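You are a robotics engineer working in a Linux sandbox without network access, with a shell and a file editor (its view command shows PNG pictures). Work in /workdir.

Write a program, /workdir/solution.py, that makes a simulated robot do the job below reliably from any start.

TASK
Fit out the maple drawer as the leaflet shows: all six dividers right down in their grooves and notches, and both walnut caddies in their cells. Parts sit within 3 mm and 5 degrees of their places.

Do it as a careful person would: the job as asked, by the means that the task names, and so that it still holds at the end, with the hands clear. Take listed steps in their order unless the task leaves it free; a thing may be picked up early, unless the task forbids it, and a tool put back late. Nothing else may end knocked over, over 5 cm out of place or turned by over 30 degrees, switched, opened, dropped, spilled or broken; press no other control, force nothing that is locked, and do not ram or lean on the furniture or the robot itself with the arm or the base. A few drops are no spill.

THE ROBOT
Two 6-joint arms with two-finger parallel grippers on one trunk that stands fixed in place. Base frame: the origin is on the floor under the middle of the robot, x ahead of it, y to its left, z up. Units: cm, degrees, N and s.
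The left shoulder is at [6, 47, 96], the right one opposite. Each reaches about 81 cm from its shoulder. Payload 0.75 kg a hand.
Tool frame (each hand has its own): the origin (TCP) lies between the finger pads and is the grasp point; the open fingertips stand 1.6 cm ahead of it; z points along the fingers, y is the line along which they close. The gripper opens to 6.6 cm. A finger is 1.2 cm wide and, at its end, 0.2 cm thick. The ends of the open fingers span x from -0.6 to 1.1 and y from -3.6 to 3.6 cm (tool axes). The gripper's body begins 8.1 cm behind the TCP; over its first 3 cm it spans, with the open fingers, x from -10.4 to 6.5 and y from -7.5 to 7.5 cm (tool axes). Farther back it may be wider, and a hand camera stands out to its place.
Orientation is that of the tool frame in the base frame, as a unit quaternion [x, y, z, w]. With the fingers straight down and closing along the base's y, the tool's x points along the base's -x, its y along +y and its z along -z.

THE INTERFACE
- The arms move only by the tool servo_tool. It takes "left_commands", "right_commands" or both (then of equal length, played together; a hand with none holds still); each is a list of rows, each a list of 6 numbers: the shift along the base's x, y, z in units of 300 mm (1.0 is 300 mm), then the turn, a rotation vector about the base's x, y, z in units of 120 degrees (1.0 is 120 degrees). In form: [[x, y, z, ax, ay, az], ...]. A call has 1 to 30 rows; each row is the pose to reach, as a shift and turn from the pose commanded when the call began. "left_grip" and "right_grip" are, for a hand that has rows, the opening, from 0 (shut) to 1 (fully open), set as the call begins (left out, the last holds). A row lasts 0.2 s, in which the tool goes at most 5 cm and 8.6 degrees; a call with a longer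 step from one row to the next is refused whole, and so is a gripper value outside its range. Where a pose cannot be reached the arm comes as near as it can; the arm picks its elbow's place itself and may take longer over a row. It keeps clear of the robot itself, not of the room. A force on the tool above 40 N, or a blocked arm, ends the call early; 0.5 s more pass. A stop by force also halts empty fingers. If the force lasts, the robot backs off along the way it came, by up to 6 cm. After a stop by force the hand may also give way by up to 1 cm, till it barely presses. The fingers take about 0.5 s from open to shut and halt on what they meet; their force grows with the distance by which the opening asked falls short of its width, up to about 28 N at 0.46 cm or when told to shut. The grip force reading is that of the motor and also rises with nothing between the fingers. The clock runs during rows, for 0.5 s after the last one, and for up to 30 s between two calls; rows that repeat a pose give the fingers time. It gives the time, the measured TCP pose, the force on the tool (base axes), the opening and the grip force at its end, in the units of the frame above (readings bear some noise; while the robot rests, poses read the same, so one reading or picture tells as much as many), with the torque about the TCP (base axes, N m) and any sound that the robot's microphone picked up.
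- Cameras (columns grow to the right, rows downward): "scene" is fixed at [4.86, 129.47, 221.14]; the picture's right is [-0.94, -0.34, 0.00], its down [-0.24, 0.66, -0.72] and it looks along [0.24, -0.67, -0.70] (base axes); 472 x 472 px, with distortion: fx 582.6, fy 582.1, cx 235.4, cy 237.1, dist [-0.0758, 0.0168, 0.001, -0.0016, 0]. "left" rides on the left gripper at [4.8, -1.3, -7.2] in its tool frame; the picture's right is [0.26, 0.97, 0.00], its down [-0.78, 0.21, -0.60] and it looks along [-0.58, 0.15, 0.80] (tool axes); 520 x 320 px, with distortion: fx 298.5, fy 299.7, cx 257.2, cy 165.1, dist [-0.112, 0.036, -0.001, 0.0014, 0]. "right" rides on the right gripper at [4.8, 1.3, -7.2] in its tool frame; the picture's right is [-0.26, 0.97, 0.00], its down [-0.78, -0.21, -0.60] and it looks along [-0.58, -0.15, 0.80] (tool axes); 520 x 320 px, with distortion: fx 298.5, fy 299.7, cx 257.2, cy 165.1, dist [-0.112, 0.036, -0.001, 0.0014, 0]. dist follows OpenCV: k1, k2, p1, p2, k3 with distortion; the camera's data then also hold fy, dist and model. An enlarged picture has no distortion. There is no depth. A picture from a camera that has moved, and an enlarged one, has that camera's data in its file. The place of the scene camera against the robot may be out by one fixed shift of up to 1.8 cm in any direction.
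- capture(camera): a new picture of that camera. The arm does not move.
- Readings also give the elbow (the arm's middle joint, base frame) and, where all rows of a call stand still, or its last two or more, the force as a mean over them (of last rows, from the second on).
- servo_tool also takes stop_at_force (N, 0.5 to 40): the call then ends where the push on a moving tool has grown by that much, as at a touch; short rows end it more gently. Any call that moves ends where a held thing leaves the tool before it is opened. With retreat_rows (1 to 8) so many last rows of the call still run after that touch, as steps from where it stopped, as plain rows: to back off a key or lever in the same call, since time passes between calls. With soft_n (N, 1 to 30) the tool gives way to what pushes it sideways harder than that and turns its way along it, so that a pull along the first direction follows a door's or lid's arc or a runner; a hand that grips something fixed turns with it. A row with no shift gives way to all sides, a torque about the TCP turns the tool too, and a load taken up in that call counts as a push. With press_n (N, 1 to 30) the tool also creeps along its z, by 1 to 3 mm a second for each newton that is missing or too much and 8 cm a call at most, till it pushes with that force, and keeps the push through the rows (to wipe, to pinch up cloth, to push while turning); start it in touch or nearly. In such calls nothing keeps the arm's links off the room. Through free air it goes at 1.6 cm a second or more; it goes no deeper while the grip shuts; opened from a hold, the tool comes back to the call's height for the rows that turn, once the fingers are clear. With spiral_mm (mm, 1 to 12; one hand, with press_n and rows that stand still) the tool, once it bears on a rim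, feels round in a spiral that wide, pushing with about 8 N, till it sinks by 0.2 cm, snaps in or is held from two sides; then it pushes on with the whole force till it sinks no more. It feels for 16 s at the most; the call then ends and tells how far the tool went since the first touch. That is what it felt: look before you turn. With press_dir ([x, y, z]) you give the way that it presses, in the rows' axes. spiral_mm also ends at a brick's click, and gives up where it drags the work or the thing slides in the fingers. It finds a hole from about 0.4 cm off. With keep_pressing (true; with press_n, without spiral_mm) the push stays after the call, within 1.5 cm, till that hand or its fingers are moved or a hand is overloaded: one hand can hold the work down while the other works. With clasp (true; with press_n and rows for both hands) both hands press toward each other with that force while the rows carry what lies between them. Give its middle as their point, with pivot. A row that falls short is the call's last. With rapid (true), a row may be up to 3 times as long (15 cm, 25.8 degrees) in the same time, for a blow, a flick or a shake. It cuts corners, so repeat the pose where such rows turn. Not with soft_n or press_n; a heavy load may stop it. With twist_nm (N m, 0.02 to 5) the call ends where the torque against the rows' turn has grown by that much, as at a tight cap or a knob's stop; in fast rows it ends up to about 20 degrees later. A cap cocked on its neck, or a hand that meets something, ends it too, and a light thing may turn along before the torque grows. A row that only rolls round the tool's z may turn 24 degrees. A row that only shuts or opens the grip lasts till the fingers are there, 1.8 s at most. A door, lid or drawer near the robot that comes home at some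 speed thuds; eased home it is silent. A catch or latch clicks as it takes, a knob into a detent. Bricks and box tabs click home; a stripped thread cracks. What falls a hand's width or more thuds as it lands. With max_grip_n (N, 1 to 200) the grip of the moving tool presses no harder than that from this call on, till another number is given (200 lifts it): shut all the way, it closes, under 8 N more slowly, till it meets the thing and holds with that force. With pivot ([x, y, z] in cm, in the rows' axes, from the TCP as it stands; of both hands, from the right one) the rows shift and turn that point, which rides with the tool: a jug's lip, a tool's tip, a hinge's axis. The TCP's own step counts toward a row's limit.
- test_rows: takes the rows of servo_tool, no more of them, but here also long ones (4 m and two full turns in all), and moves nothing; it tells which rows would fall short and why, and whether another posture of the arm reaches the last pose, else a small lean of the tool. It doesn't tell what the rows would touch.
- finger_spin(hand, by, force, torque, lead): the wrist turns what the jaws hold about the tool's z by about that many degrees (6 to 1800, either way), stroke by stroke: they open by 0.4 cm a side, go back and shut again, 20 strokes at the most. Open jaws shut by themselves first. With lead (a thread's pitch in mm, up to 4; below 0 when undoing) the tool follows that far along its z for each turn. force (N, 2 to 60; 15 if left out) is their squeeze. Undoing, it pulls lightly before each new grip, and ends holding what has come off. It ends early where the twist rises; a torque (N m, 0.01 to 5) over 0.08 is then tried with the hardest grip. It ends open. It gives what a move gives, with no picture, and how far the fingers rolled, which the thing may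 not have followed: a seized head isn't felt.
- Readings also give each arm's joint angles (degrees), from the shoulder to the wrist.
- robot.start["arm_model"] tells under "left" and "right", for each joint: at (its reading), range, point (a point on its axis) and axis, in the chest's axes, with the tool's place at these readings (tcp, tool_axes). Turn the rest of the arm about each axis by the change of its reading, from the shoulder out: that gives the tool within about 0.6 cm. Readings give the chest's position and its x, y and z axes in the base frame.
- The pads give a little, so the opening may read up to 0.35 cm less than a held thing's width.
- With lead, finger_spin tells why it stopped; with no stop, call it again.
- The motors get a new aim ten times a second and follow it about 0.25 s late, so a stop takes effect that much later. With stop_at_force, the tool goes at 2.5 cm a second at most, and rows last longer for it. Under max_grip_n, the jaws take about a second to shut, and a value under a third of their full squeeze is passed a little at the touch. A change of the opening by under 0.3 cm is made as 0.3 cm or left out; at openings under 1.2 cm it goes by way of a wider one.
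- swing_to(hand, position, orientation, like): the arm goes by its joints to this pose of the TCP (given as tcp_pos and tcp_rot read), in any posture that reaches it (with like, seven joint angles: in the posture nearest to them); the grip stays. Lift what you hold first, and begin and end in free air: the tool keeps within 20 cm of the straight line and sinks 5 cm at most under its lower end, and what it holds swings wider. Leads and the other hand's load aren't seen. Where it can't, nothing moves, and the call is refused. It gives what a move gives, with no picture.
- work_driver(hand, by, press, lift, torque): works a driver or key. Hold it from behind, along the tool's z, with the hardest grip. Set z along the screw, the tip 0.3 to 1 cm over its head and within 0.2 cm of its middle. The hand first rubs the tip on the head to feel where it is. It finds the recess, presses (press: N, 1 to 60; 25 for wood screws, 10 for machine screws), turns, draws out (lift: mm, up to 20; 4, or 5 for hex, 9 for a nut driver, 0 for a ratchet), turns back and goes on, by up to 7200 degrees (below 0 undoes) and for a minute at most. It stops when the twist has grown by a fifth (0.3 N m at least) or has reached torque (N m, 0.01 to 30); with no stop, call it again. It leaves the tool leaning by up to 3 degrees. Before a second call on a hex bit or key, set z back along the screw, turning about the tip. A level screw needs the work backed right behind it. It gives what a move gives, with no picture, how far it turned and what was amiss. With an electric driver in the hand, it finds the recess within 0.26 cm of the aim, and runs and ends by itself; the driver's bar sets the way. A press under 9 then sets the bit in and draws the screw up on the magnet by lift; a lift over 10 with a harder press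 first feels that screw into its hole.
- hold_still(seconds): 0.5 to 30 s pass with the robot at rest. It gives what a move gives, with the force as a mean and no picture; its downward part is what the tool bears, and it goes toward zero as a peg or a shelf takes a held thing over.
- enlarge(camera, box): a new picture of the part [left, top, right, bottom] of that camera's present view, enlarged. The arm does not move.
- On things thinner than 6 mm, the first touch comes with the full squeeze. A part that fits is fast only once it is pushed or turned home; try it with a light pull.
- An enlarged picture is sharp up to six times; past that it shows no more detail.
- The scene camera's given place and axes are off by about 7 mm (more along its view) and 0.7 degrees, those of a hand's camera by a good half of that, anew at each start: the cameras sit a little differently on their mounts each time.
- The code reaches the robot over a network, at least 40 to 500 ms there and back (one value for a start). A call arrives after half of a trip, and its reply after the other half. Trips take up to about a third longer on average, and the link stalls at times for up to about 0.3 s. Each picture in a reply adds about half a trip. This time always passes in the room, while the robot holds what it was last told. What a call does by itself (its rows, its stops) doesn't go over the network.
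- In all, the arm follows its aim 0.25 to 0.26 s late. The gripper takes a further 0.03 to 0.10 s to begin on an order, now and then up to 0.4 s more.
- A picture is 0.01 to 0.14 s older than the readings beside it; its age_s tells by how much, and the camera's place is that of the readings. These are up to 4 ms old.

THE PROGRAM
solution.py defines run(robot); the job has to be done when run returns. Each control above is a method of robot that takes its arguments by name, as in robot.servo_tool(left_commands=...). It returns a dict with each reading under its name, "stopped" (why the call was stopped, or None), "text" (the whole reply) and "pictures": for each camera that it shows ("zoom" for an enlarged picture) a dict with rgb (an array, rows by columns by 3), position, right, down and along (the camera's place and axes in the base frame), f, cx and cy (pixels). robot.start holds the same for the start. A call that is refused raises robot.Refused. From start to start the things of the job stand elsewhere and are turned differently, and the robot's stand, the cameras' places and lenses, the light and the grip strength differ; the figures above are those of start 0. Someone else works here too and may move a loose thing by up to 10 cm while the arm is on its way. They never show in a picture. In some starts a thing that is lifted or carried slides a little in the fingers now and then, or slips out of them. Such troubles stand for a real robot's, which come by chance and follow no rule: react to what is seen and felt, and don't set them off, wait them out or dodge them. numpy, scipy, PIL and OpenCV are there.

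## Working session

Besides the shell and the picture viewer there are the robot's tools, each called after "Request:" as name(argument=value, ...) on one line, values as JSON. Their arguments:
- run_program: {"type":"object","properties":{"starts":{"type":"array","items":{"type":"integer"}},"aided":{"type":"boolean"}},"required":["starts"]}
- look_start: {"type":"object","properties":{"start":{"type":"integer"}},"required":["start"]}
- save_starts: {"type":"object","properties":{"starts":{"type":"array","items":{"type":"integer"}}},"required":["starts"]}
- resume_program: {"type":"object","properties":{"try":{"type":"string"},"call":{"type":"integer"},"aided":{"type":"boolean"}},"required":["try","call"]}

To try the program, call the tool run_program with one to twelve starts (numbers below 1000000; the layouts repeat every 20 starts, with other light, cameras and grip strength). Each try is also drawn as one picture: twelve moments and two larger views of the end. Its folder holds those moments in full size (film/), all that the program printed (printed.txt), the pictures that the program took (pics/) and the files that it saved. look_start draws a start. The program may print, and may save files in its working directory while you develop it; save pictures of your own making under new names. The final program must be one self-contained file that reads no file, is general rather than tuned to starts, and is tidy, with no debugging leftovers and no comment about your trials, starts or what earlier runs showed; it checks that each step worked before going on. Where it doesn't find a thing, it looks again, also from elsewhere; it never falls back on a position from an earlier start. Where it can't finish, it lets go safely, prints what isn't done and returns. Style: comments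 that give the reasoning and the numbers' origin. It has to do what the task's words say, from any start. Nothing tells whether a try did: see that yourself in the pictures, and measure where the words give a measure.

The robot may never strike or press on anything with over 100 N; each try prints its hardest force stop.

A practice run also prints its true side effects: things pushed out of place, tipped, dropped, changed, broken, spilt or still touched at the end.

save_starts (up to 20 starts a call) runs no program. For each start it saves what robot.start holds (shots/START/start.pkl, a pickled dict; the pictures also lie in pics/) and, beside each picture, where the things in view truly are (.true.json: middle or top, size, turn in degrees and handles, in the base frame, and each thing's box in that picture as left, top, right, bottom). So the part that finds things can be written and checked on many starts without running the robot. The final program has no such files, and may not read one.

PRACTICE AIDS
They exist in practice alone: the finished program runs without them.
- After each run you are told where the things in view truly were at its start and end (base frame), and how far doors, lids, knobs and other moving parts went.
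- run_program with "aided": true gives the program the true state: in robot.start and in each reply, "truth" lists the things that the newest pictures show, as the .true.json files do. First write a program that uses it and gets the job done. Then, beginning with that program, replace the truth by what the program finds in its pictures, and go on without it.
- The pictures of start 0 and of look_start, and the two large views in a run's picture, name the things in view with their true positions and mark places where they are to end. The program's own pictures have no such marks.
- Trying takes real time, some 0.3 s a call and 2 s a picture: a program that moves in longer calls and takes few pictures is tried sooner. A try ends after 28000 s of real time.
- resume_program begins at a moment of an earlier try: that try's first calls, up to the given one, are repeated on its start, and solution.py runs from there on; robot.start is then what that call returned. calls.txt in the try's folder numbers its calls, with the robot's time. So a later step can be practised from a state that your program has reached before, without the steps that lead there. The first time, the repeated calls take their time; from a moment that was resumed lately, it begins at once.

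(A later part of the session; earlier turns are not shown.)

```bash
cd /workdir; ls; ls src dev runs; wc -l src/*.py; cat src/p0_head.py src/p1_model.py src/p2_filter.py
```

```text
dev
pics
runs
shots
solution.py
src
start0
dev:
base0.py
build.sh
core.py
crop.py
e1.py
e2.py
e3.py
e4.py
e5.py
e6.py
e7.py
fix12.pkl
fix3.pkl
fix6.pkl
full.py
kin0.py
kin1.py
m1.py
mont.py
plot.py
rec.py
t1.py
t10.py
t11.py
t12.py
t13.py
t14.py
t15.py
t16.py
t17.py
t2.py
t3.py
t4.py
t5.py
t6.py
t7.py
t8.py
t9.py
vis0.py

runs:
002_start1
003_start0
004_start3
005_start3
006_start12
006_start3
006_start6
007_start3
007_start7
008_start14
008_start3
008_start7
009_start4
010_start15
010_start4
010_start5

src:
p0_head.py
p1_model.py
p2_filter.py
p3_vision.py
p4_arm.py
p5_room.py
p6_setup.py
p7_plan.py
p8_fit.py
  101 src/p0_head.py
  113 src/p1_model.py
   85 src/p2_filter.py
  222 src/p3_vision.py
  248 src/p4_arm.py
  244 src/p5_room.py
   57 src/p6_setup.py
   91 src/p7_plan.py
  152 src/p8_fit.py
 1313 total
"""Fit out the maple drawer: six dividers and two caddies, as the leaflet shows.

The arms' readings are off by several degrees, while a groove takes a divider only
within about 2 mm. So the kit itself serves as a calibration target: one Kalman filter
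holds the errors of both arms and all cameras and the pose of every part, and each
picture corrects it by the edges of a model of the kit. One hand carries a part while
the other hand's camera watches it go in.

Units are cm and radians. A pose is a 4 x 4 matrix; a small step of a pose is a
6-vector (shift, rotation vector) in that pose's own axes.
"""
import functools
import itertools

import cv2
import numpy as np
from scipy.spatial.transform import Rotation

DEG = np.pi / 180
X, Y, Z = 0, 1, 2


class Trouble(Exception):
    """A step could not be done; the text says why."""


# ---------------------------------------------------------------- poses

def rot(axis, angle):
    c, s = np.cos(angle), np.sin(angle)
    i, j = (axis + 1) % 3, (axis + 2) % 3
    R = np.eye(3)
    R[i, i] = R[j, j] = c
    R[j, i], R[i, j] = s, -s
    return R


def pose(R=None, p=(0, 0, 0)):
    T = np.eye(4)
    T[:3, 3] = p
    if R is not None:
        T[:3, :3] = R
    return T


def inv(T):
    return pose(T[:3, :3].T, -T[:3, :3].T @ T[:3, 3])


def apply(T, points):
    return np.asarray(points) @ T[:3, :3].T + T[:3, 3]


def moved(T, balls):
    """Balls are rows [x, y, z, radius]."""
    return np.c_[apply(T, balls[:, :3]), balls[:, 3]]


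def raised(T, height):
    return pose(p=(0, 0, height)) @ T


def step(d):
    """The pose that a step leads to."""
    return pose(cv2.Rodrigues(np.array(d[3:], float))[0], d[:3])


def unstep(T):
    return np.r_[T[:3, 3], Rotation.from_matrix(T[:3, :3]).as_rotvec()]


def gap(A, B):
    """Shift and turn from B to A, in the axes in which both are given."""
    return unstep(pose(A[:3, :3] @ B[:3, :3].T, A[:3, 3] - B[:3, 3]))


def skew(p):
    return np.cross(np.eye(3), p)


def adjoint(T):
    """Carries a step in the axes of T over to the axes in which T is given."""
    A = np.zeros((6, 6))
    A[:3, :3] = A[3:, 3:] = T[:3, :3]
    A[:3, 3:] = skew(T[:3, 3]) @ T[:3, :3]
    return A


def spread(shift, degrees):
    """Standard deviations of a step, from one number or three for each half."""
    return np.r_[np.broadcast_to(shift, 3), np.broadcast_to(degrees, 3) * DEG]


def norm(v):
    return np.linalg.norm(v, axis=-1)


def unit(v):
    return v / (norm(v)[..., None] + 1e-12)


# ---------------------------------------------------------------- the kit
# Kit axes: origin under the drawer's middle, x to its back, y to its left. A part's
# origin is under its middle, with x along its length. Sizes are measured on the parts.

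TABLE, BOARD = 74.0, 1.2                # the table's height, the board's thickness
RIM, FLOOR, WALL = 6.4, 0.6, 1.2        # the drawer's rim and floor above the board; its walls
HALF_X, HALF_Y = 13.5, 16.5             # the drawer's outside
SLOT, GROOVE, NOTCH = 0.72, 0.4, 2.6    # width of grooves and notches; their depths
THICK, TALL = 0.6, 5.0                  # a divider's section
BACK_RAIL, FRONT_RAIL = 6.1, -4.1       # x of the grooves in the side walls
INNER, OUTER = 5.1, 10.2                # y of the cross and of the short dividers
SHORT_AT = -7.6                         # x of a short divider's middle
CELL = (9.35, 10.35)                    # middle of the back left cell


class Shape:
    """Boxes [x0, x1, y0, y1, z0, z1] with others cut out of them, and the edges of that."""

    def __init__(self, wood, solid, cut=()):
        self.wood = wood
        every = np.array(list(solid) + list(cut), float).reshape(-1, 3, 2)
        grid = [np.unique(every[:, a].round(4)) for a in range(3)]
        cells = np.meshgrid(*[(g[1:] + g[:-1]) / 2 for g in grid], indexing='ij')
        full = np.zeros(cells[0].shape, bool)
        for k, box in enumerate(every):
            inside = [(c > lo) & (c < hi) for c, (lo, hi) in zip(cells, box)]
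            full[np.all(inside, 0)] = k < len(solid)
        self.boxes = np.array([[[g[i] for g, i in zip(grid, corner)] for corner in box]
                               for box in self._merge(full)])
        self.low, self.high = self.boxes[:, 0].min(0), self.boxes[:, 1].max(0)
        self.corners = np.array(list(itertools.product(*zip(self.low, self.high))))
        # Points 1.2 mm apart along the edges, short of the corners, which are eased.
        points, along, edge = [], [], []
        for k, (a, b) in enumerate(self._creases(full, grid)):
            n = max(1, int((norm(b - a) - 0.4) / 0.12))
            points.append((a + b) / 2 + np.outer(np.arange(n) - (n - 1) / 2, unit(b - a)) * 0.12)
            along += [unit(b - a)] * n
            edge += [k] * n
        self.points, self.along, self.edge = np.concatenate(points), np.array(along), np.array(edge)

    @staticmethod
    def _merge(full):
        """Few large boxes of cells that cover the full ones."""
        left = full.copy()
        while left.any():
            low = np.argwhere(left)[0]
            high = low + 1
            for a in (Z, Y, X):
                grow = np.eye(3, dtype=int)[a]
                while high[a] < full.shape[a] and full[tuple(map(slice, low, high + grow))].all():
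                    high = high + grow
            left[tuple(map(slice, low, high))] = False
            yield low, high

    @staticmethod
    def _creases(full, grid):
        """An edge runs where one or three of the four cells round a grid line are full."""
        for a in range(3):
            b, c = (a + 1) % 3, (a + 2) % 3
            F = np.pad(full.transpose(a, b, c), 1).astype(int)
            code = F[:, :-1, :-1] + 2 * F[:, 1:, :-1] + 4 * F[:, :-1, 1:] + 8 * F[:, 1:, 1:]
            code[~np.isin(code, (1, 2, 4, 8, 7, 11, 13, 14))] = 0
            for j, k in np.argwhere(code.any(0)):
                breaks = np.flatnonzero(np.diff(code[:, j, k]))
                for first, last in zip(breaks, breaks[1:]):
                    if code[last, j, k]:
                        ends = np.zeros((2, 3))
                        ends[:, a], ends[:, b], ends[:, c] = grid[a][[first, last]], grid[b][j], grid[c][k]
                        yield ends


def drawer_shape():
    x, y, h = HALF_X - WALL, HALF_Y - WALL, SLOT / 2
    cut = [[-x, x, -y, y]]
    cut += [[at - h, at + h, -y - GROOVE, y + GROOVE] for at in (BACK_RAIL, FRONT_RAIL)]
    cut += [[-x - GROOVE, x + GROOVE, at - h, at + h] for at in (-INNER, INNER)]
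    cut += [[-x - GROOVE, 0, at - h, at + h] for at in (-OUTER, OUTER)]
    return Shape('maple', [[-HALF_X, HALF_X, -HALF_Y, HALF_Y, 0, RIM]], [c + [FLOOR, RIM] for c in cut])


def divider_shape(length, notches, open_upward):
    across, heights = [-THICK / 2, THICK / 2], [TALL - NOTCH, TALL] if open_upward else [0, NOTCH]
    return Shape('cherry', [[-length / 2, length / 2] + across + [0, TALL]],
                 [[at - SLOT / 2, at + SLOT / 2] + across + heights for at in notches])


def caddy_shape():
    """Its x runs along the raised partition, by which it is held like a divider."""
    return Shape('walnut', [[-2.8, 2.8, -4.65, 4.65, 0, 4.6], [-2.4, 2.4, -0.4, 0.4, 0, 5.6]],
                 [[-2.4, 2.4, -4.25, -0.4, 0.4, 4.6], [-2.4, 2.4, 0.4, 4.25, 0.4, 4.6]])


# The dividers stand along x in racks on the board: kind, y of the rack, x of its blocks.
RACKS = [('two-notch divider', 28.0, 8.5), ('four-notch divider', 22.5, 8.5),
         ('cross divider', -22.5, 8.5), ('cross divider', -28.0, 8.5),
         ('short divider', -33.5, 2.5), ('short divider', -39.0, 2.5)]


def board_shape():
    blocks = [[sx * x - 0.8, sx * x + 0.8] + sorted([y + sy * 0.35, y + sy * 1.15]) + [0, 1.2]
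              for _, y, x in RACKS for sx in (-1, 1) for sy in (-1, 1)]
    return Shape('board', [[-16, 16, -44, 44, -BOARD, 0]] + blocks)


SHAPES = {'board': board_shape(),
          'drawer': drawer_shape(),
          'two-notch divider': divider_shape(31.3, (-INNER, INNER), True),
          'four-notch divider': divider_shape(31.3, (-OUTER, -INNER, INNER, OUTER), True),
          'cross divider': divider_shape(25.3, (FRONT_RAIL, BACK_RAIL), False),
          'short divider': divider_shape(10.1, (FRONT_RAIL - SHORT_AT,), False),
          'caddy': caddy_shape()}


# ---------------------------------------------------------------- what is believed

class Belief:
    """One Kalman filter over all frames: x is a correction on trial, P the covariance."""

    def __init__(self):
        self.frames, self.x, self.P = [], np.zeros(0), np.zeros((0, 0))

    def add(self, frame):
        self.frames.append(frame)
        self.x, self.P = np.pad(self.x, (0, 6)), np.pad(self.P, (0, 6))
        return slice(len(self.x) - 6, len(self.x))

    def solve(self, H, b):
        """The correction that best suits both the belief and the equations H x = b."""
        return self.P @ np.linalg.solve(np.eye(len(b)) + H @ self.P, b)

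    def explain(self, A, change):
        """Add the likeliest correction x with A x = change to the one on trial."""
        self.x += self.P @ A.T @ np.linalg.solve(A @ self.P @ A.T + 1e-9 * np.eye(len(A)), change)

    def accept(self, H):
        """Keep the correction on trial, which rests on the information H."""
        P = np.linalg.solve(np.eye(len(H)) + self.P @ H, self.P)
        self.P = (P + P.T) / 2
        for frame in self.frames:
            frame.settle()
        self.x[:] = 0


class Frame:
    """An uncertain pose that rides on another frame, or on the robot's base."""

    def __init__(self, belief, parent, local, sigma):
        self.belief, self.slot = belief, belief.add(self)
        self.reset(parent, local, sigma)

    def reset(self, parent, local, sigma):
        self.parent, self.local = parent, local
        self.belief.P[self.slot, :] = self.belief.P[:, self.slot] = 0
        self.loosen(sigma)

    def loosen(self, sigma, about=np.eye(4)):
        """Allow for an unseen step, given in the axes of a pose on this frame."""
        A = adjoint(about) * sigma
        self.belief.P[self.slot, self.slot] += A @ A.T

    def settle(self):
        self.local = self.own_pose()

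    def own_pose(self):
        return self.local @ step(self.belief.x[self.slot])

    def own_motion(self):
        return np.eye(6)

    def pose(self):
        return self.parent.pose() @ self.own_pose() if self.parent else self.own_pose()

    def motion(self):
        """How the correction x moves this frame, as a step in the base's axes."""
        J = self.parent.motion() if self.parent else np.zeros((6, len(self.belief.x)))
        J[:, self.slot] += adjoint(self.pose()) @ self.own_motion()
        return J

    def motion_against(self, other):
        """The same as seen from another frame, as a step in this frame's axes."""
        return adjoint(inv(self.pose())) @ (self.motion() - other.motion())

    def doubt_against(self, other):
        A = self.motion_against(other)
        return A @ self.belief.P @ A.T

    def pose_in(self, other):
        return inv(other.pose()) @ self.pose()


class Body(Frame):
    """A thing of the kit."""

    def __init__(self, belief, name, parent, local, sigma):
        super().__init__(belief, parent, local, sigma)
        self.name, self.shape = name, SHAPES[name]
```

```bash
cd /workdir; cat src/p3_vision.py src/p4_arm.py
```

```text
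# ---------------------------------------------------------------- pictures

# How each wood looks on top and on its sides: log brightness against maple, log of red
# over green. Only the direction of the change across an edge is used.
LOOKS = {'maple': [(0.0, 0.17), (-0.35, 0.2)], 'cherry': [(-0.55, 0.55), (-0.9, 0.68)],
         'walnut': [(-1.2, 0.3), (-1.6, 0.35)], 'board': [(-0.35, 0.12), (-0.6, 0.15)]}
BACKGROUND = [(-0.3, 0.15)] * 2


def grown(mask, pixels):
    return cv2.dilate(mask.astype(np.uint8), np.ones((2 * pixels + 1,) * 2, np.uint8)) > 0


class View:
    """A pinhole camera that rides on a frame, with the pixels that the robot hides."""

    def __init__(self, frame, mount, f, centre, size):
        self.frame, self.mount, self.f, self.centre = frame, mount, f, np.array(centre)
        self.size = np.array(size)
        self.hidden = np.zeros(size[::-1], bool)
        self.refresh()

    def refresh(self):
        self.T = self.frame.pose() @ self.mount

    def project(self, points):
        C = apply(inv(self.T), points)
        return C[..., :2] / np.maximum(C[..., 2:], 0.1) * self.f + self.centre, C[..., 2]

    def rays(self, pixels):
        return np.c_[(pixels - self.centre) / self.f, np.ones(len(pixels))] @ self.T[:3, :3].T

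    def outline(self, points):
        """The pixels that the hull of these points covers."""
        mask = np.zeros(self.hidden.shape, np.uint8)
        cv2.fillConvexPoly(mask, cv2.convexHull(self.project(points)[0].round().astype(np.int32)), 1)
        return mask > 0

    def discs(self, balls, extra=0.0):
        """The pixels that balls [x, y, z, radius] cover."""
        mask = np.zeros(self.hidden.shape, np.uint8)
        for pixel, depth, radius in zip(*self.project(balls[:, :3]), balls[:, 3] + extra):
            if depth > radius:
                cv2.circle(mask, tuple(map(int, pixel)), int(1.15 * self.f * radius / depth), 1, -1)
        return mask > 0

    def develop(self, rgb):
        """Take a picture in and sort its pixels by colour. The light differs, so colours
        are taken against the pale wood that fills most of any picture of the table."""
        self.rgb = cv2.GaussianBlur(rgb.astype(np.float32), (0, 0), 0.7)
        log = np.log(self.rgb + 4)
        light, red, yellow = log.mean(2), log[..., 0] - log[..., 1], log[..., 1] - log[..., 2]
        wood = (light >= np.percentile(light, 55)) & (abs(yellow - 0.3) < 0.2) & (abs(red - 0.13) < 0.15)
        wood |= not wood.any()
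        light, red, yellow = (a - np.median(a[wood]) for a in (light, red, yellow))
        self.colours = {
            'cherry': np.clip((red - 0.17) / 0.12, 0, 1) * (yellow > -0.15),
            'walnut': np.clip((red - 0.6 * yellow - 0.03) / 0.08, 0, 1) * (light < -0.55) * (yellow < 0.08)
            * (red < 0.32) * (red > 0)}
        grey = ((light < -0.45) & (red < 0.03) & (yellow < -0.06)).astype(np.uint8)
        self.grey = cv2.morphologyEx(grey, cv2.MORPH_OPEN, np.ones((3, 3), np.uint8)) > 0


def cast(bodies, origin, rays):
    """For each ray the distance (in lengths of the ray), body and normal that it first meets."""
    every = np.arange(len(rays))
    far, which, normal = np.full(len(rays), 1e3), np.full(len(rays), -1), np.zeros((len(rays), 3))
    for k, body in enumerate(bodies):
        T = body.pose()
        local = rays @ T[:3, :3] + 1e-9
        t = (body.shape.boxes[:, :, None] - apply(inv(T), origin)) / local
        entry = t.min(1)
        near = entry.max(2)
        near[(near > t.max(1).min(2)) | (near < 0)] = np.inf
        box = near.argmin(0)
        hit = near[box, every] < far
        axis = entry[box, every].argmax(1)
        far[hit], which[hit] = near[box, every][hit], k
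        normal[hit] = (T[:3, :3].T[axis] * -np.sign(local[every, axis])[:, None])[hit]
    return far, which, normal


class Edges:
    """Points on the edges of the wanted bodies that a view should show, some pixels apart."""

    def __init__(self, view, bodies, wanted, spacing=6):
        view.refresh()
        found = [self._points(view, body, spacing) for body in wanted]
        self.owner = np.repeat(np.arange(len(wanted)), [len(f[0]) for f in found])
        self.pixel, self.depth, self.across, self.slope, self.edge = map(np.concatenate, zip(*found))
        self.edge = self.edge * len(wanted) + self.owner
        self._keep(cast(bodies, view.T[:3, 3], view.rays(self.pixel))[0] > self.depth - 0.06)

    def _keep(self, which):
        for name, values in vars(self).items():
            setattr(self, name, values[which])

    @staticmethod
    def _points(view, body, spacing):
        T, shape = body.pose(), body.shape
        pixel, depth = view.project(apply(T, shape.points))
        inside = (depth > 1.5) & (pixel > 3).all(1) & (pixel < view.size - 4).all(1)
        advance = np.minimum(norm(np.diff(pixel, axis=0, prepend=pixel[:1])), spacing)
        advance[np.diff(shape.edge, prepend=-1) != 0] = spacing
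        keep = np.flatnonzero(inside & (np.diff(np.cumsum(advance) // spacing, prepend=-1) > 0))
        keep = keep[~view.hidden[tuple(pixel[keep].round().astype(int).T[::-1])]]
        points, pixel, depth = shape.points[keep], pixel[keep], depth[keep]
        along = unit(view.project(apply(T, points + 0.01 * shape.along[keep]))[0] - pixel)
        across = along[:, ::-1] * [-1, 1]
        # Pixels that the edge moves across itself for each component of a step of the body.
        inward = -(across * (pixel - view.centre)).sum(1) / view.f
        push = np.c_[across, inward] * (view.f / depth)[:, None] @ view.T[:3, :3].T @ T[:3, :3]
        return pixel, depth, across, np.c_[push, np.cross(points, push)], shape.edge[keep]

    def expect(self, view, bodies):
        """Work out how the look should change across each edge, and drop the flush ones."""
        looks = np.array([LOOKS[body.shape.wood] for body in bodies] + [BACKGROUND])
        sides = []
        for sign in (-1, 1):
            rays = view.rays(self.pixel + 1.3 * sign * self.across)
            far, which, normal = cast(bodies, view.T[:3, 3], rays)
            sides.append((looks[which, (normal[:, Z] < 0.7) * 1], which, normal, rays * far[:, None]))
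        (look0, which0, normal0, hit0), (look1, which1, normal1, hit1) = sides
        parallel = (which0 == which1) & ((normal0 * normal1).sum(1) > 0.9)
        rise = ((hit1 - hit0) * normal0).sum(1)
        self.change = look1 - look0
        self.change[:, 0] += 0.6 * np.sign(rise) * (parallel & (abs(rise) < 0.6))   # grooves are dark
        self._keep(~parallel | (abs(rise) > 0.1))

    def measure(self, view, reach):
        """Offsets and strengths of the three best steps in the picture across each edge."""
        offsets = np.arange(-reach - 2, reach + 2.1, 0.5)
        along = self.across[:, None, None, ::-1] * [1, -1] * np.array([[-2], [0], [2]])
        grid = self.pixel[:, None, None] + self.across[:, None, None] * offsets[:, None, None] + along
        u, v = grid.reshape(len(grid), -1, 2).astype(np.float32).transpose(2, 0, 1)
        colour = cv2.remap(view.rgb, u, v, cv2.INTER_CUBIC, borderMode=cv2.BORDER_REPLICATE)
        colour = colour.reshape(len(grid), -1, 3, 3).mean(2)
        hidden = cv2.remap(view.hidden.astype(np.uint8), u, v, cv2.INTER_NEAREST, borderValue=1)
        hidden = hidden.reshape(len(grid), -1, 3).any(2)[:, 2:-2]
        rise = colour[:, 2:] - colour[:, :-2]
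        ratio = rise / (cv2.blur(colour, (13, 1))[:, 1:-1] + 15)
        seen = np.stack([ratio.mean(2), 2 * (ratio[..., 0] - ratio[..., 1])], 2)
        expected = self.change * [1, 2]
        self.plain = norm(expected) > 0.5       # otherwise the change may go either way
        score = np.where(self.plain[:, None], (seen * unit(expected)[:, None]).sum(2), norm(seen))
        peak = score[:, 1:-1]
        peak = peak * ((peak > score[:, :-2]) & (peak >= score[:, 2:]) & (peak > 0.025) & ~hidden)
        i, j = np.arange(len(grid))[:, None], np.argsort(-peak, 1)[:, :3]
        a, b, c = (norm(rise)[i, j + k] for k in range(3))
        fine = np.clip(0.25 * (a - c) / np.minimum(a - 2 * b + c, -1e-6), -0.75, 0.75)
        return offsets[j + 2] + fine, peak[i, j]

    def precision(self, view):
        """Weight of each point: 0.5 px of noise of its own, and an error that it shares
        with its whole edge, 0.25 px from blur and 0.15 mm from the model."""
        _, edge, count = np.unique(self.edge, return_inverse=True, return_counts=True)
        return 1 / (0.5 ** 2 + count[edge] / 2 * (0.25 ** 2 + (0.015 * view.f / self.depth) ** 2))


def fit_edges(belief, view, bodies, wanted):
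    """Put the correction on trial that lays the model's edges on the picture's. Gives its
    information and, for each body, the share and the number of its plain edge points found."""
    for reach in (10, 5, 2.5):
        edges = Edges(view, bodies, wanted)
        edges.expect(view, bodies)
        if len(edges.owner) < 10:
            return np.zeros_like(belief.P), {body: (0.0, 0) for body in wanted}
        offsets, strengths = edges.measure(view, reach)
        J = np.zeros((len(offsets), len(belief.x)))
        for k, body in enumerate(wanted):
            J[edges.owner == k] = edges.slope[edges.owner == k] @ body.motion_against(view.frame)
        window = np.minimum(reach, 2 + 3 * np.sqrt(abs((J @ belief.P * J).sum(1))))
        offsets, precision = offsets + (J @ belief.x)[:, None], edges.precision(view)
        for narrowing in 0.75 ** np.arange(7):
            width = np.maximum(0.9, 0.75 * window * narrowing)
            miss = (offsets - (J @ belief.x)[:, None]) / width[:, None]
            weights = np.minimum(strengths / 0.12, 1) * np.exp(-0.5 * miss ** 2)
            weights /= weights.sum(1, keepdims=True) + 0.15      # the rest: no edge is the right one
            trust = J.T * (precision * (0.9 / width))
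            H = trust * weights.sum(1) @ J
            belief.x = belief.solve(H, trust @ (weights * offsets).sum(1))
    view.refresh()
    view.edges, view.weights = edges, weights.sum(1)
    found = [weights.sum(1)[edges.plain & (edges.owner == k)] for k in range(len(wanted))]
    return H, {body: (w.sum() / max(len(w), 1), len(w)) for body, w in zip(wanted, found)}


BOX_EDGES = np.array([(i, i | bit) for i in range(8) for bit in (1, 2, 4) if not i & bit])


def covered(view, sums, corners):
    """Sum of a map over the outline of each of many boxes; sums runs along the map's rows."""
    pixel = view.project(corners)[0].astype(np.float32)
    top, bottom = (np.clip(a, 0, view.size[1] - 1) for a in (pixel[..., 1].min(1), pixel[..., 1].max(1)))
    rows = top[:, None] + np.outer(bottom - top, np.arange(0.5, 20, dtype=np.float32) / 20)
    a, b = pixel[:, None, BOX_EDGES[:, 0]], pixel[:, None, BOX_EDGES[:, 1]]
    t = (rows[..., None] - a[..., 1]) / (b[..., 1] - a[..., 1] + 1e-4)
    column, crosses = a[..., 0] + t * (b[..., 0] - a[..., 0]), (t >= 0) & (t <= 1)
    left, right = np.where(crosses, column, 1e4).min(2), np.where(crosses, column, -1).max(2)
    left, right = (np.clip(c + 0.5, 0, view.size[0]).astype(int) for c in (np.minimum(left, right), right))
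    rows = rows.round().astype(int)
    return (sums[rows, right] - sums[rows, left]).mean(1) * (bottom - top)


def search(view, evidence, T, boxes, doubt, tries=2000):
    """The step of the pose T, drawn from the covariance doubt, that lays the boxes riding on
    it on most evidence; and that evidence. The best draws are varied less and less."""
    rng = np.random.default_rng(0)
    sums = np.pad(np.cumsum(evidence, 1), ((0, 0), (1, 0)))
    values, vectors = np.linalg.eigh(doubt)
    root = vectors * np.sqrt(abs(values))
    draws = np.r_[np.zeros((1, 6)), 1.3 * rng.normal(size=(tries, 6))]
    for width in (0.5, 0.3, 0.2, 0.12, 0.07, 0.04, 0.02, 0):
        steps = draws @ root.T
        R = Rotation.from_rotvec(steps[:, 3:]).as_matrix()
        score = sum(covered(view, sums, apply(T, corners @ R.transpose(0, 2, 1) + steps[:, None, :3]))
                    for corners in boxes)
        best = np.argsort(0.002 * abs(score.max()) * (draws ** 2).sum(1) - score)[:25]
        draws = np.r_[draws[best], np.repeat(draws[best], 16, 0) + width * rng.normal(size=(400, 6))]
    return steps[best[0]], score[best[0]]


# ---------------------------------------------------------------- the arms

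JOINTS = [0, 1, 3, 4, 5, 6]             # the readings list a third joint that never moves
DOWN = np.diag([-1.0, 1.0, -1.0])       # fingers down, closing along y
OPEN = 6.6

# Outline of the open +y finger as its camera sees it, in tool axes: upper edge, the tip's
# two corners, lower edge. Triangulated from the two hand cameras.
FINGER = np.array([[1.69, 4.82, -2.0], [0.95, 3.33, 1.6], [-0.03, 3.28, 1.48], [-1.23, 3.6, -2.0]])


def finger_balls(opening):
    """Balls [x, y, z, radius] in tool axes that fill the fingers; they taper as FINGER does."""
    balls = []
    for back in (0.3, 1.0, 1.9, 3.0, 4.4, 6.2, 8.2):
        radius = max(0.3, 0.1 + 0.21 * back)
        for x in (-0.05 - 0.33 * back + radius, 0.95 + 0.2 * back - radius):
            balls += [[x, side * (opening / 2 + radius), 1.6 - back, radius] for side in (-1, 1)]
    return np.array(balls)


# The rest of the hand, as the other hand's camera shows it: the fingers' rail, the housing
# and its bracket, the camera on either side, motor and wrist.
HAND_BALLS = np.array([[0.6, y, -10.0, 2.6] for y in (-5, 0, 5)] + [[-8.0, 0, -10.8, 3.2], [-4.0, 0, -12.0, 2.5]]
                      + [[5.3, y, -8.3, 1.5] for y in (-1.3, 1.3)] + [[0, 0, -14.5, 3.5], [0, 0, -20.0, 4.0]])


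class Linkage(Frame):
    """An arm's six joints from the shoulder on. What is uncertain is each joint's zero."""

    def __init__(self, belief, parent, model):
        super().__init__(belief, parent, None, np.full(6, 3 * DEG))
        points = np.array(model['point'])
        self.side = np.sign(model['axis'][0][Z])      # the left arm counts three joints backward
        self.lengths = norm(np.diff([points[1], points[3], points[5], model['tcp']], axis=0))
        upper = rot(Z, -self.side * model['at'][0] * DEG) @ (points[3] - points[1])
        self.crank = np.arctan2(upper[X], upper[Z]) - model['at'][1] * DEG     # the elbow is set off
        self.limits = np.array(model['range'])[JOINTS] * DEG
        self.q, self.zeros = np.zeros(6), np.zeros(6)

    def forward(self, q):
        """The tool's pose, and the axis of each joint and a point on it."""
        A = rot(Z, self.side * q[0])
        B = A @ rot(Y, q[1] + q[2] - np.pi / 2)
        C = B @ rot(X, self.side * q[3]) @ rot(Y, q[4])
        elbow = A @ rot(Y, q[1] + self.crank)[:, Z] * self.lengths[0]
        wrist = elbow + B[:, X] * self.lengths[1]
        T = pose(C @ rot(X, self.side * q[5]) @ rot(Y, np.pi / 2), wrist + C[:, X] * self.lengths[2])
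        axes = np.array([self.side * A[:, Z], A[:, Y], A[:, Y], self.side * B[:, X], C[:, Y], self.side * C[:, X]])
        return T, axes, np.array([np.zeros(3), np.zeros(3), elbow, wrist, wrist, wrist])

    def backward(self, T):
        """Joint angles, elbow up, that put the tool at T; None where it is too far."""
        (a, b, c), R = self.lengths, T[:3, :3]
        wrist = T[:3, 3] - R[:, Z] * c
        far = norm(wrist)
        if not 15 < far < a + b:
            return None
        heading = np.arctan2(wrist[Y], wrist[X])
        lean = np.arccos(wrist[Z] / far) - np.arccos((a * a + far * far - b * b) / (2 * a * far))
        bend = np.arccos((far * far - a * a - b * b) / (2 * a * b))
        M = (rot(Z, heading) @ rot(Y, lean + bend - np.pi / 2)).T @ R @ rot(Y, -np.pi / 2)
        return np.array([self.side * heading, lean - self.crank, bend + self.crank,
                         self.side * np.arctan2(M[1, 0], -M[2, 0]), np.arccos(np.clip(M[0, 0], -1, 1)),
                         self.side * np.arctan2(M[0, 1], M[0, 2])])

    def rates(self, q):
        """Shift and turn of the tool, in the shoulder's axes, for each joint's turn."""
        T, axes, points = self.forward(q)
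        return np.c_[np.cross(axes, T[:3, 3] - points), axes].T

    def true_angles(self):
        return self.q + self.zeros + self.belief.x[self.slot]

    def settle(self):
        self.zeros = self.zeros + self.belief.x[self.slot]

    def own_pose(self):
        return self.forward(self.true_angles())[0]

    def own_motion(self):
        return adjoint(pose(self.own_pose()[:3, :3].T)) @ self.rates(self.true_angles())


class Arm:
    """One arm, moved by its joints: rows are the poses of chosen joint angles, so that none
    can be out of reach. Angles q are those that the motors read."""

    WANDER = spread(0.04, 0.06)     # what the calibration leaves unexplained, anew in each posture

    def __init__(self, robot, name, belief, arms):
        self.robot, self.name, self.belief, self.arms = robot, name, belief, arms
        model, picture = robot.start['arm_model'][name], robot.start['pictures'][name]
        self.shoulder = np.array(model['point'][1]) + np.round(robot.start['chest position'], 1)
        self.base = Frame(belief, None, pose(p=self.shoulder), spread(0.6, (0.6, 0.6, 0.3)))
        self.links = Linkage(belief, self.base, model)
        self.wrist = Frame(belief, self.links, pose(), spread(0.5, 0.4))
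        self.hand = Frame(belief, self.wrist, pose(), self.WANDER)      # carries the camera
        self.tool = Frame(belief, self.hand, pose(), spread((0.04, 0.03, 0.08), 0.3))
        self.held = None
        self.lags = np.zeros((2, 6))
        self.read(robot.start)
        self.mount = inv(pose(p=self.shoulder) @ self.links.forward(self.q)[0]) @ camera_pose(picture)
        self.aim = None

    @property
    def q(self):
        return self.links.q

    def read(self, reply):
        """Take in the readings. They are rounded, so tool pose and elbow sharpen the angles."""
        value = lambda key: np.array(reply[f'{self.name}_{key}'], float)
        q = value('joint angles')[JOINTS] * DEG
        T, axes, points = self.links.forward(q)
        told = pose(Rotation.from_quat(value('tcp_rot')).as_matrix(), value('tcp_pos') - self.shoulder)
        elbow_rates = np.cross(axes, points[2] - points).T * (np.arange(6) < 2)
        weights = 1 / np.repeat([0.015, 0.001, 0.015, 0.0006, 0.0006], 3)     # noise of each kind
        A = np.r_[self.links.rates(q), elbow_rates, np.eye(6)] * weights[:, None]
        b = np.r_[gap(told, T), value('elbow') - self.shoulder - points[2], np.zeros(6)] * weights
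        self.opening = float(value('opening'))
        self.arrive(q + np.linalg.lstsq(A, b, rcond=None)[0])

    def read_camera(self, picture):
        """A picture comes without readings, but the joints creep; its camera's place tells how far."""
        told = pose(p=-self.shoulder) @ camera_pose(picture) @ inv(self.mount)
        self.arrive(self.q + np.linalg.solve(self.links.rates(self.q), gap(told, self.links.forward(self.q)[0])))

    def arrive(self, q):
        kept = np.exp(-norm(q - self.q) / (40 * DEG))
        self.belief.P[self.hand.slot, :] *= kept
        self.belief.P[:, self.hand.slot] *= kept
        self.hand.loosen(self.WANDER * np.sqrt(1 - kept ** 2))
        self.hand.local = step(kept * unstep(self.hand.local))
        self.links.q = q

    # Where things are for given angles, and the other way round.

    def tip(self):
        return self.wrist.local @ self.hand.local @ self.tool.local

    def tool_at(self, q):
        return self.base.local @ self.links.forward(q + self.links.zeros)[0] @ self.tip()

    def angles_for(self, T):
        """Angles that truly put the tool at T. None near a joint's limit, or where elbow or
        wrist are so straight that the robot might take the other way round them."""
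        true = self.links.backward(inv(self.base.local) @ T @ inv(self.tip()))
        if true is None:
            return None
        q = true - self.links.zeros
        free = (q > self.links.limits[:, 0] + 5 * DEG) & (q < self.links.limits[:, 1] - 5 * DEG)
        bent = min(q[2], true[2]) - self.links.crank > 18 * DEG and min(q[4], true[4]) > 15 * DEG
        return q if free.all() and bent else None

    def balls(self, q=None, opening=None):
        """Balls [x, y, z, radius] that fill fingers, hand and arm."""
        q = self.q if q is None else q
        balls = moved(self.tool_at(q), np.r_[finger_balls(self.opening if opening is None else opening), HAND_BALLS])
        shoulder, elbow, wrist = apply(self.base.local, self.links.forward(q + self.links.zeros)[2][1:4])
        links = np.r_[np.linspace(shoulder, elbow, 6)[2:], np.linspace(elbow, wrist, 8)[1:-1]]
        return np.r_[balls, np.c_[links, np.full(len(links), 4.5)]]

    # Moving.

    def lag(self, q, way):
        """How far the command must lead the angles q, for joints that turn up (+1), down (-1)
        or not at all (0): the sag under the arm's weight, plus the friction, which grows with
        that load. The figures are this type of arm's means; self.lags learns the rest."""
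        T, axes, points = self.links.forward(q)
        elbow, wrist = points[2], points[3]
        load = np.zeros(6)      # N m, from the links' masses in kg and the joints that bear them
        for mass, centre, n in ((0.8, 0.7 * elbow, 2), (0.75, (elbow + wrist) / 2, 3),
                                (0.9, 0.6 * wrist + 0.4 * T[:3, 3], 5)):
            load[:n] += (axes * np.cross(centre - points, [0, 0, -0.0981 * mass])).sum(1)[:n]
        sag = np.array([0, -0.15 - 0.13 * load[1], -0.6, -load[3], -0.08, 0]) * DEG
        friction = np.array([0.26, 0.15 + 0.08 * load[1], 0.34, 0.12, 0.14, 0.22]) * DEG
        return sag + self.lags[0] + way * (friction + self.lags[1])

    def aim_at(self, q):
        """Command the angles outright. Rows count from the commanded pose, which no reading
        tells, so it is set like this at first and after any stop."""
        self.aim = q + self.lag(q, 0)
        T = self.links.forward(self.aim)[0]
        reply = self.robot.swing_to(hand=self.name, position=(T[:3, 3] + self.shoulder).tolist(),
                                    orientation=Rotation.from_matrix(T[:3, :3]).as_quat().tolist())
        for arm in self.arms:
            arm.read(reply)

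    def send(self, aims, **options):
        """Play commanded angles as rows; False if the robot stopped early. Twenty rows of
        8 degrees stay under the half turn that a rotation vector can tell."""
        scale = np.repeat([30, 120 * DEG], 3)
        for first in range(0, len(aims), 20):
            batch, T = aims[first:first + 20], self.links.forward(self.aim)[0]
            rows = [(gap(self.links.forward(aim)[0], T) / scale).tolist() for aim in batch]
            reply = self.robot.servo_tool(**{f'{self.name}_commands': rows}, **options)
            self.aim = batch[-1]
            for arm in self.arms:
                arm.read(reply)
            if reply['stopped']:
                print(f"The {self.name} arm stopped: {reply['stopped']}")
                self.aim_at(self.q)
                return False
        return True

    def travel(self, route):
        """Go through the angles of a route, at up to 4.5 cm and 8 degrees a row."""
        corners = [self.aim] + [q + self.lag(q, 0) for q in route]
        fine = np.concatenate([np.linspace(a, b, 24, endpoint=False) for a, b in zip(corners, corners[1:])]
                              + [corners[-1:]])
        poses = [self.links.forward(aim)[0] for aim in fine]
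        steps = np.array([gap(b, a) for a, b in zip(poses, poses[1:])])
        rows = np.r_[0, np.cumsum(np.maximum(norm(steps[:, :3]) / 4.5, norm(steps[:, 3:]) / (7.8 * DEG)) + 1e-9)]
        pace = np.r_[0.3, 0.7, np.ones(int(rows[-1])), 0.6, 0.3, 0.1, 0]      # ease in and out
        marks = np.cumsum(pace) / pace.sum() * rows[-1]
        return self.send(np.array([np.interp(marks, rows, column) for column in fine.T]).T)

    def line(self, A, B, pace=0.3, free=True):
        """Take the tool along the straight line from A to B, pace cm a row, leading each joint
        by its lag. Where it ends in free air, what is left over improves the lags; only in
        part, since the joints stick and slip by some 0.15 degrees at random."""
        whole, before = unstep(inv(A) @ B), self.q
        count = int(max(norm(whole[:3]), 12 * norm(whole[3:])) / pace) + 2
        aims, way, last = [self.aim], np.zeros(6), before
        for share in np.linspace(0, 1, count + 1)[1:]:
            q = self.angles_for(A @ step(share * whole))
            if q is None:
                raise Trouble(f'the {self.name} arm does not reach')
            moves = abs(q - last) > 0.04 * DEG
            way, last = np.where(moves, np.sign(q - last), way), np.where(moves, q, last)
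            aims.append(np.where(way != 0, q + self.lag(q, way), aims[-1]))
        # Left leading, the joints would creep on.
        if not self.send(aims[1:] + aims[-1:] * 2 + [q + self.lag(q, 0)]):
            raise Trouble(f'the {self.name} arm was stopped')
        if free:
            left = np.clip(q - self.q, -0.5 * DEG, 0.5 * DEG) * abs(way)
            self.lags += [0.25 * left, 0.08 * way * left]

    def grip(self, opening):
        """Open or shut the fingers, without moving."""
        self.send([self.aim] * 3, **{f'{self.name}_grip': min(opening / OPEN, 1.0)})


def camera_pose(picture):
    axes = np.array([picture['right'], picture['down'], picture['along']]).T
    return pose(Rotation.from_matrix(axes).as_matrix(), picture['position'])
```

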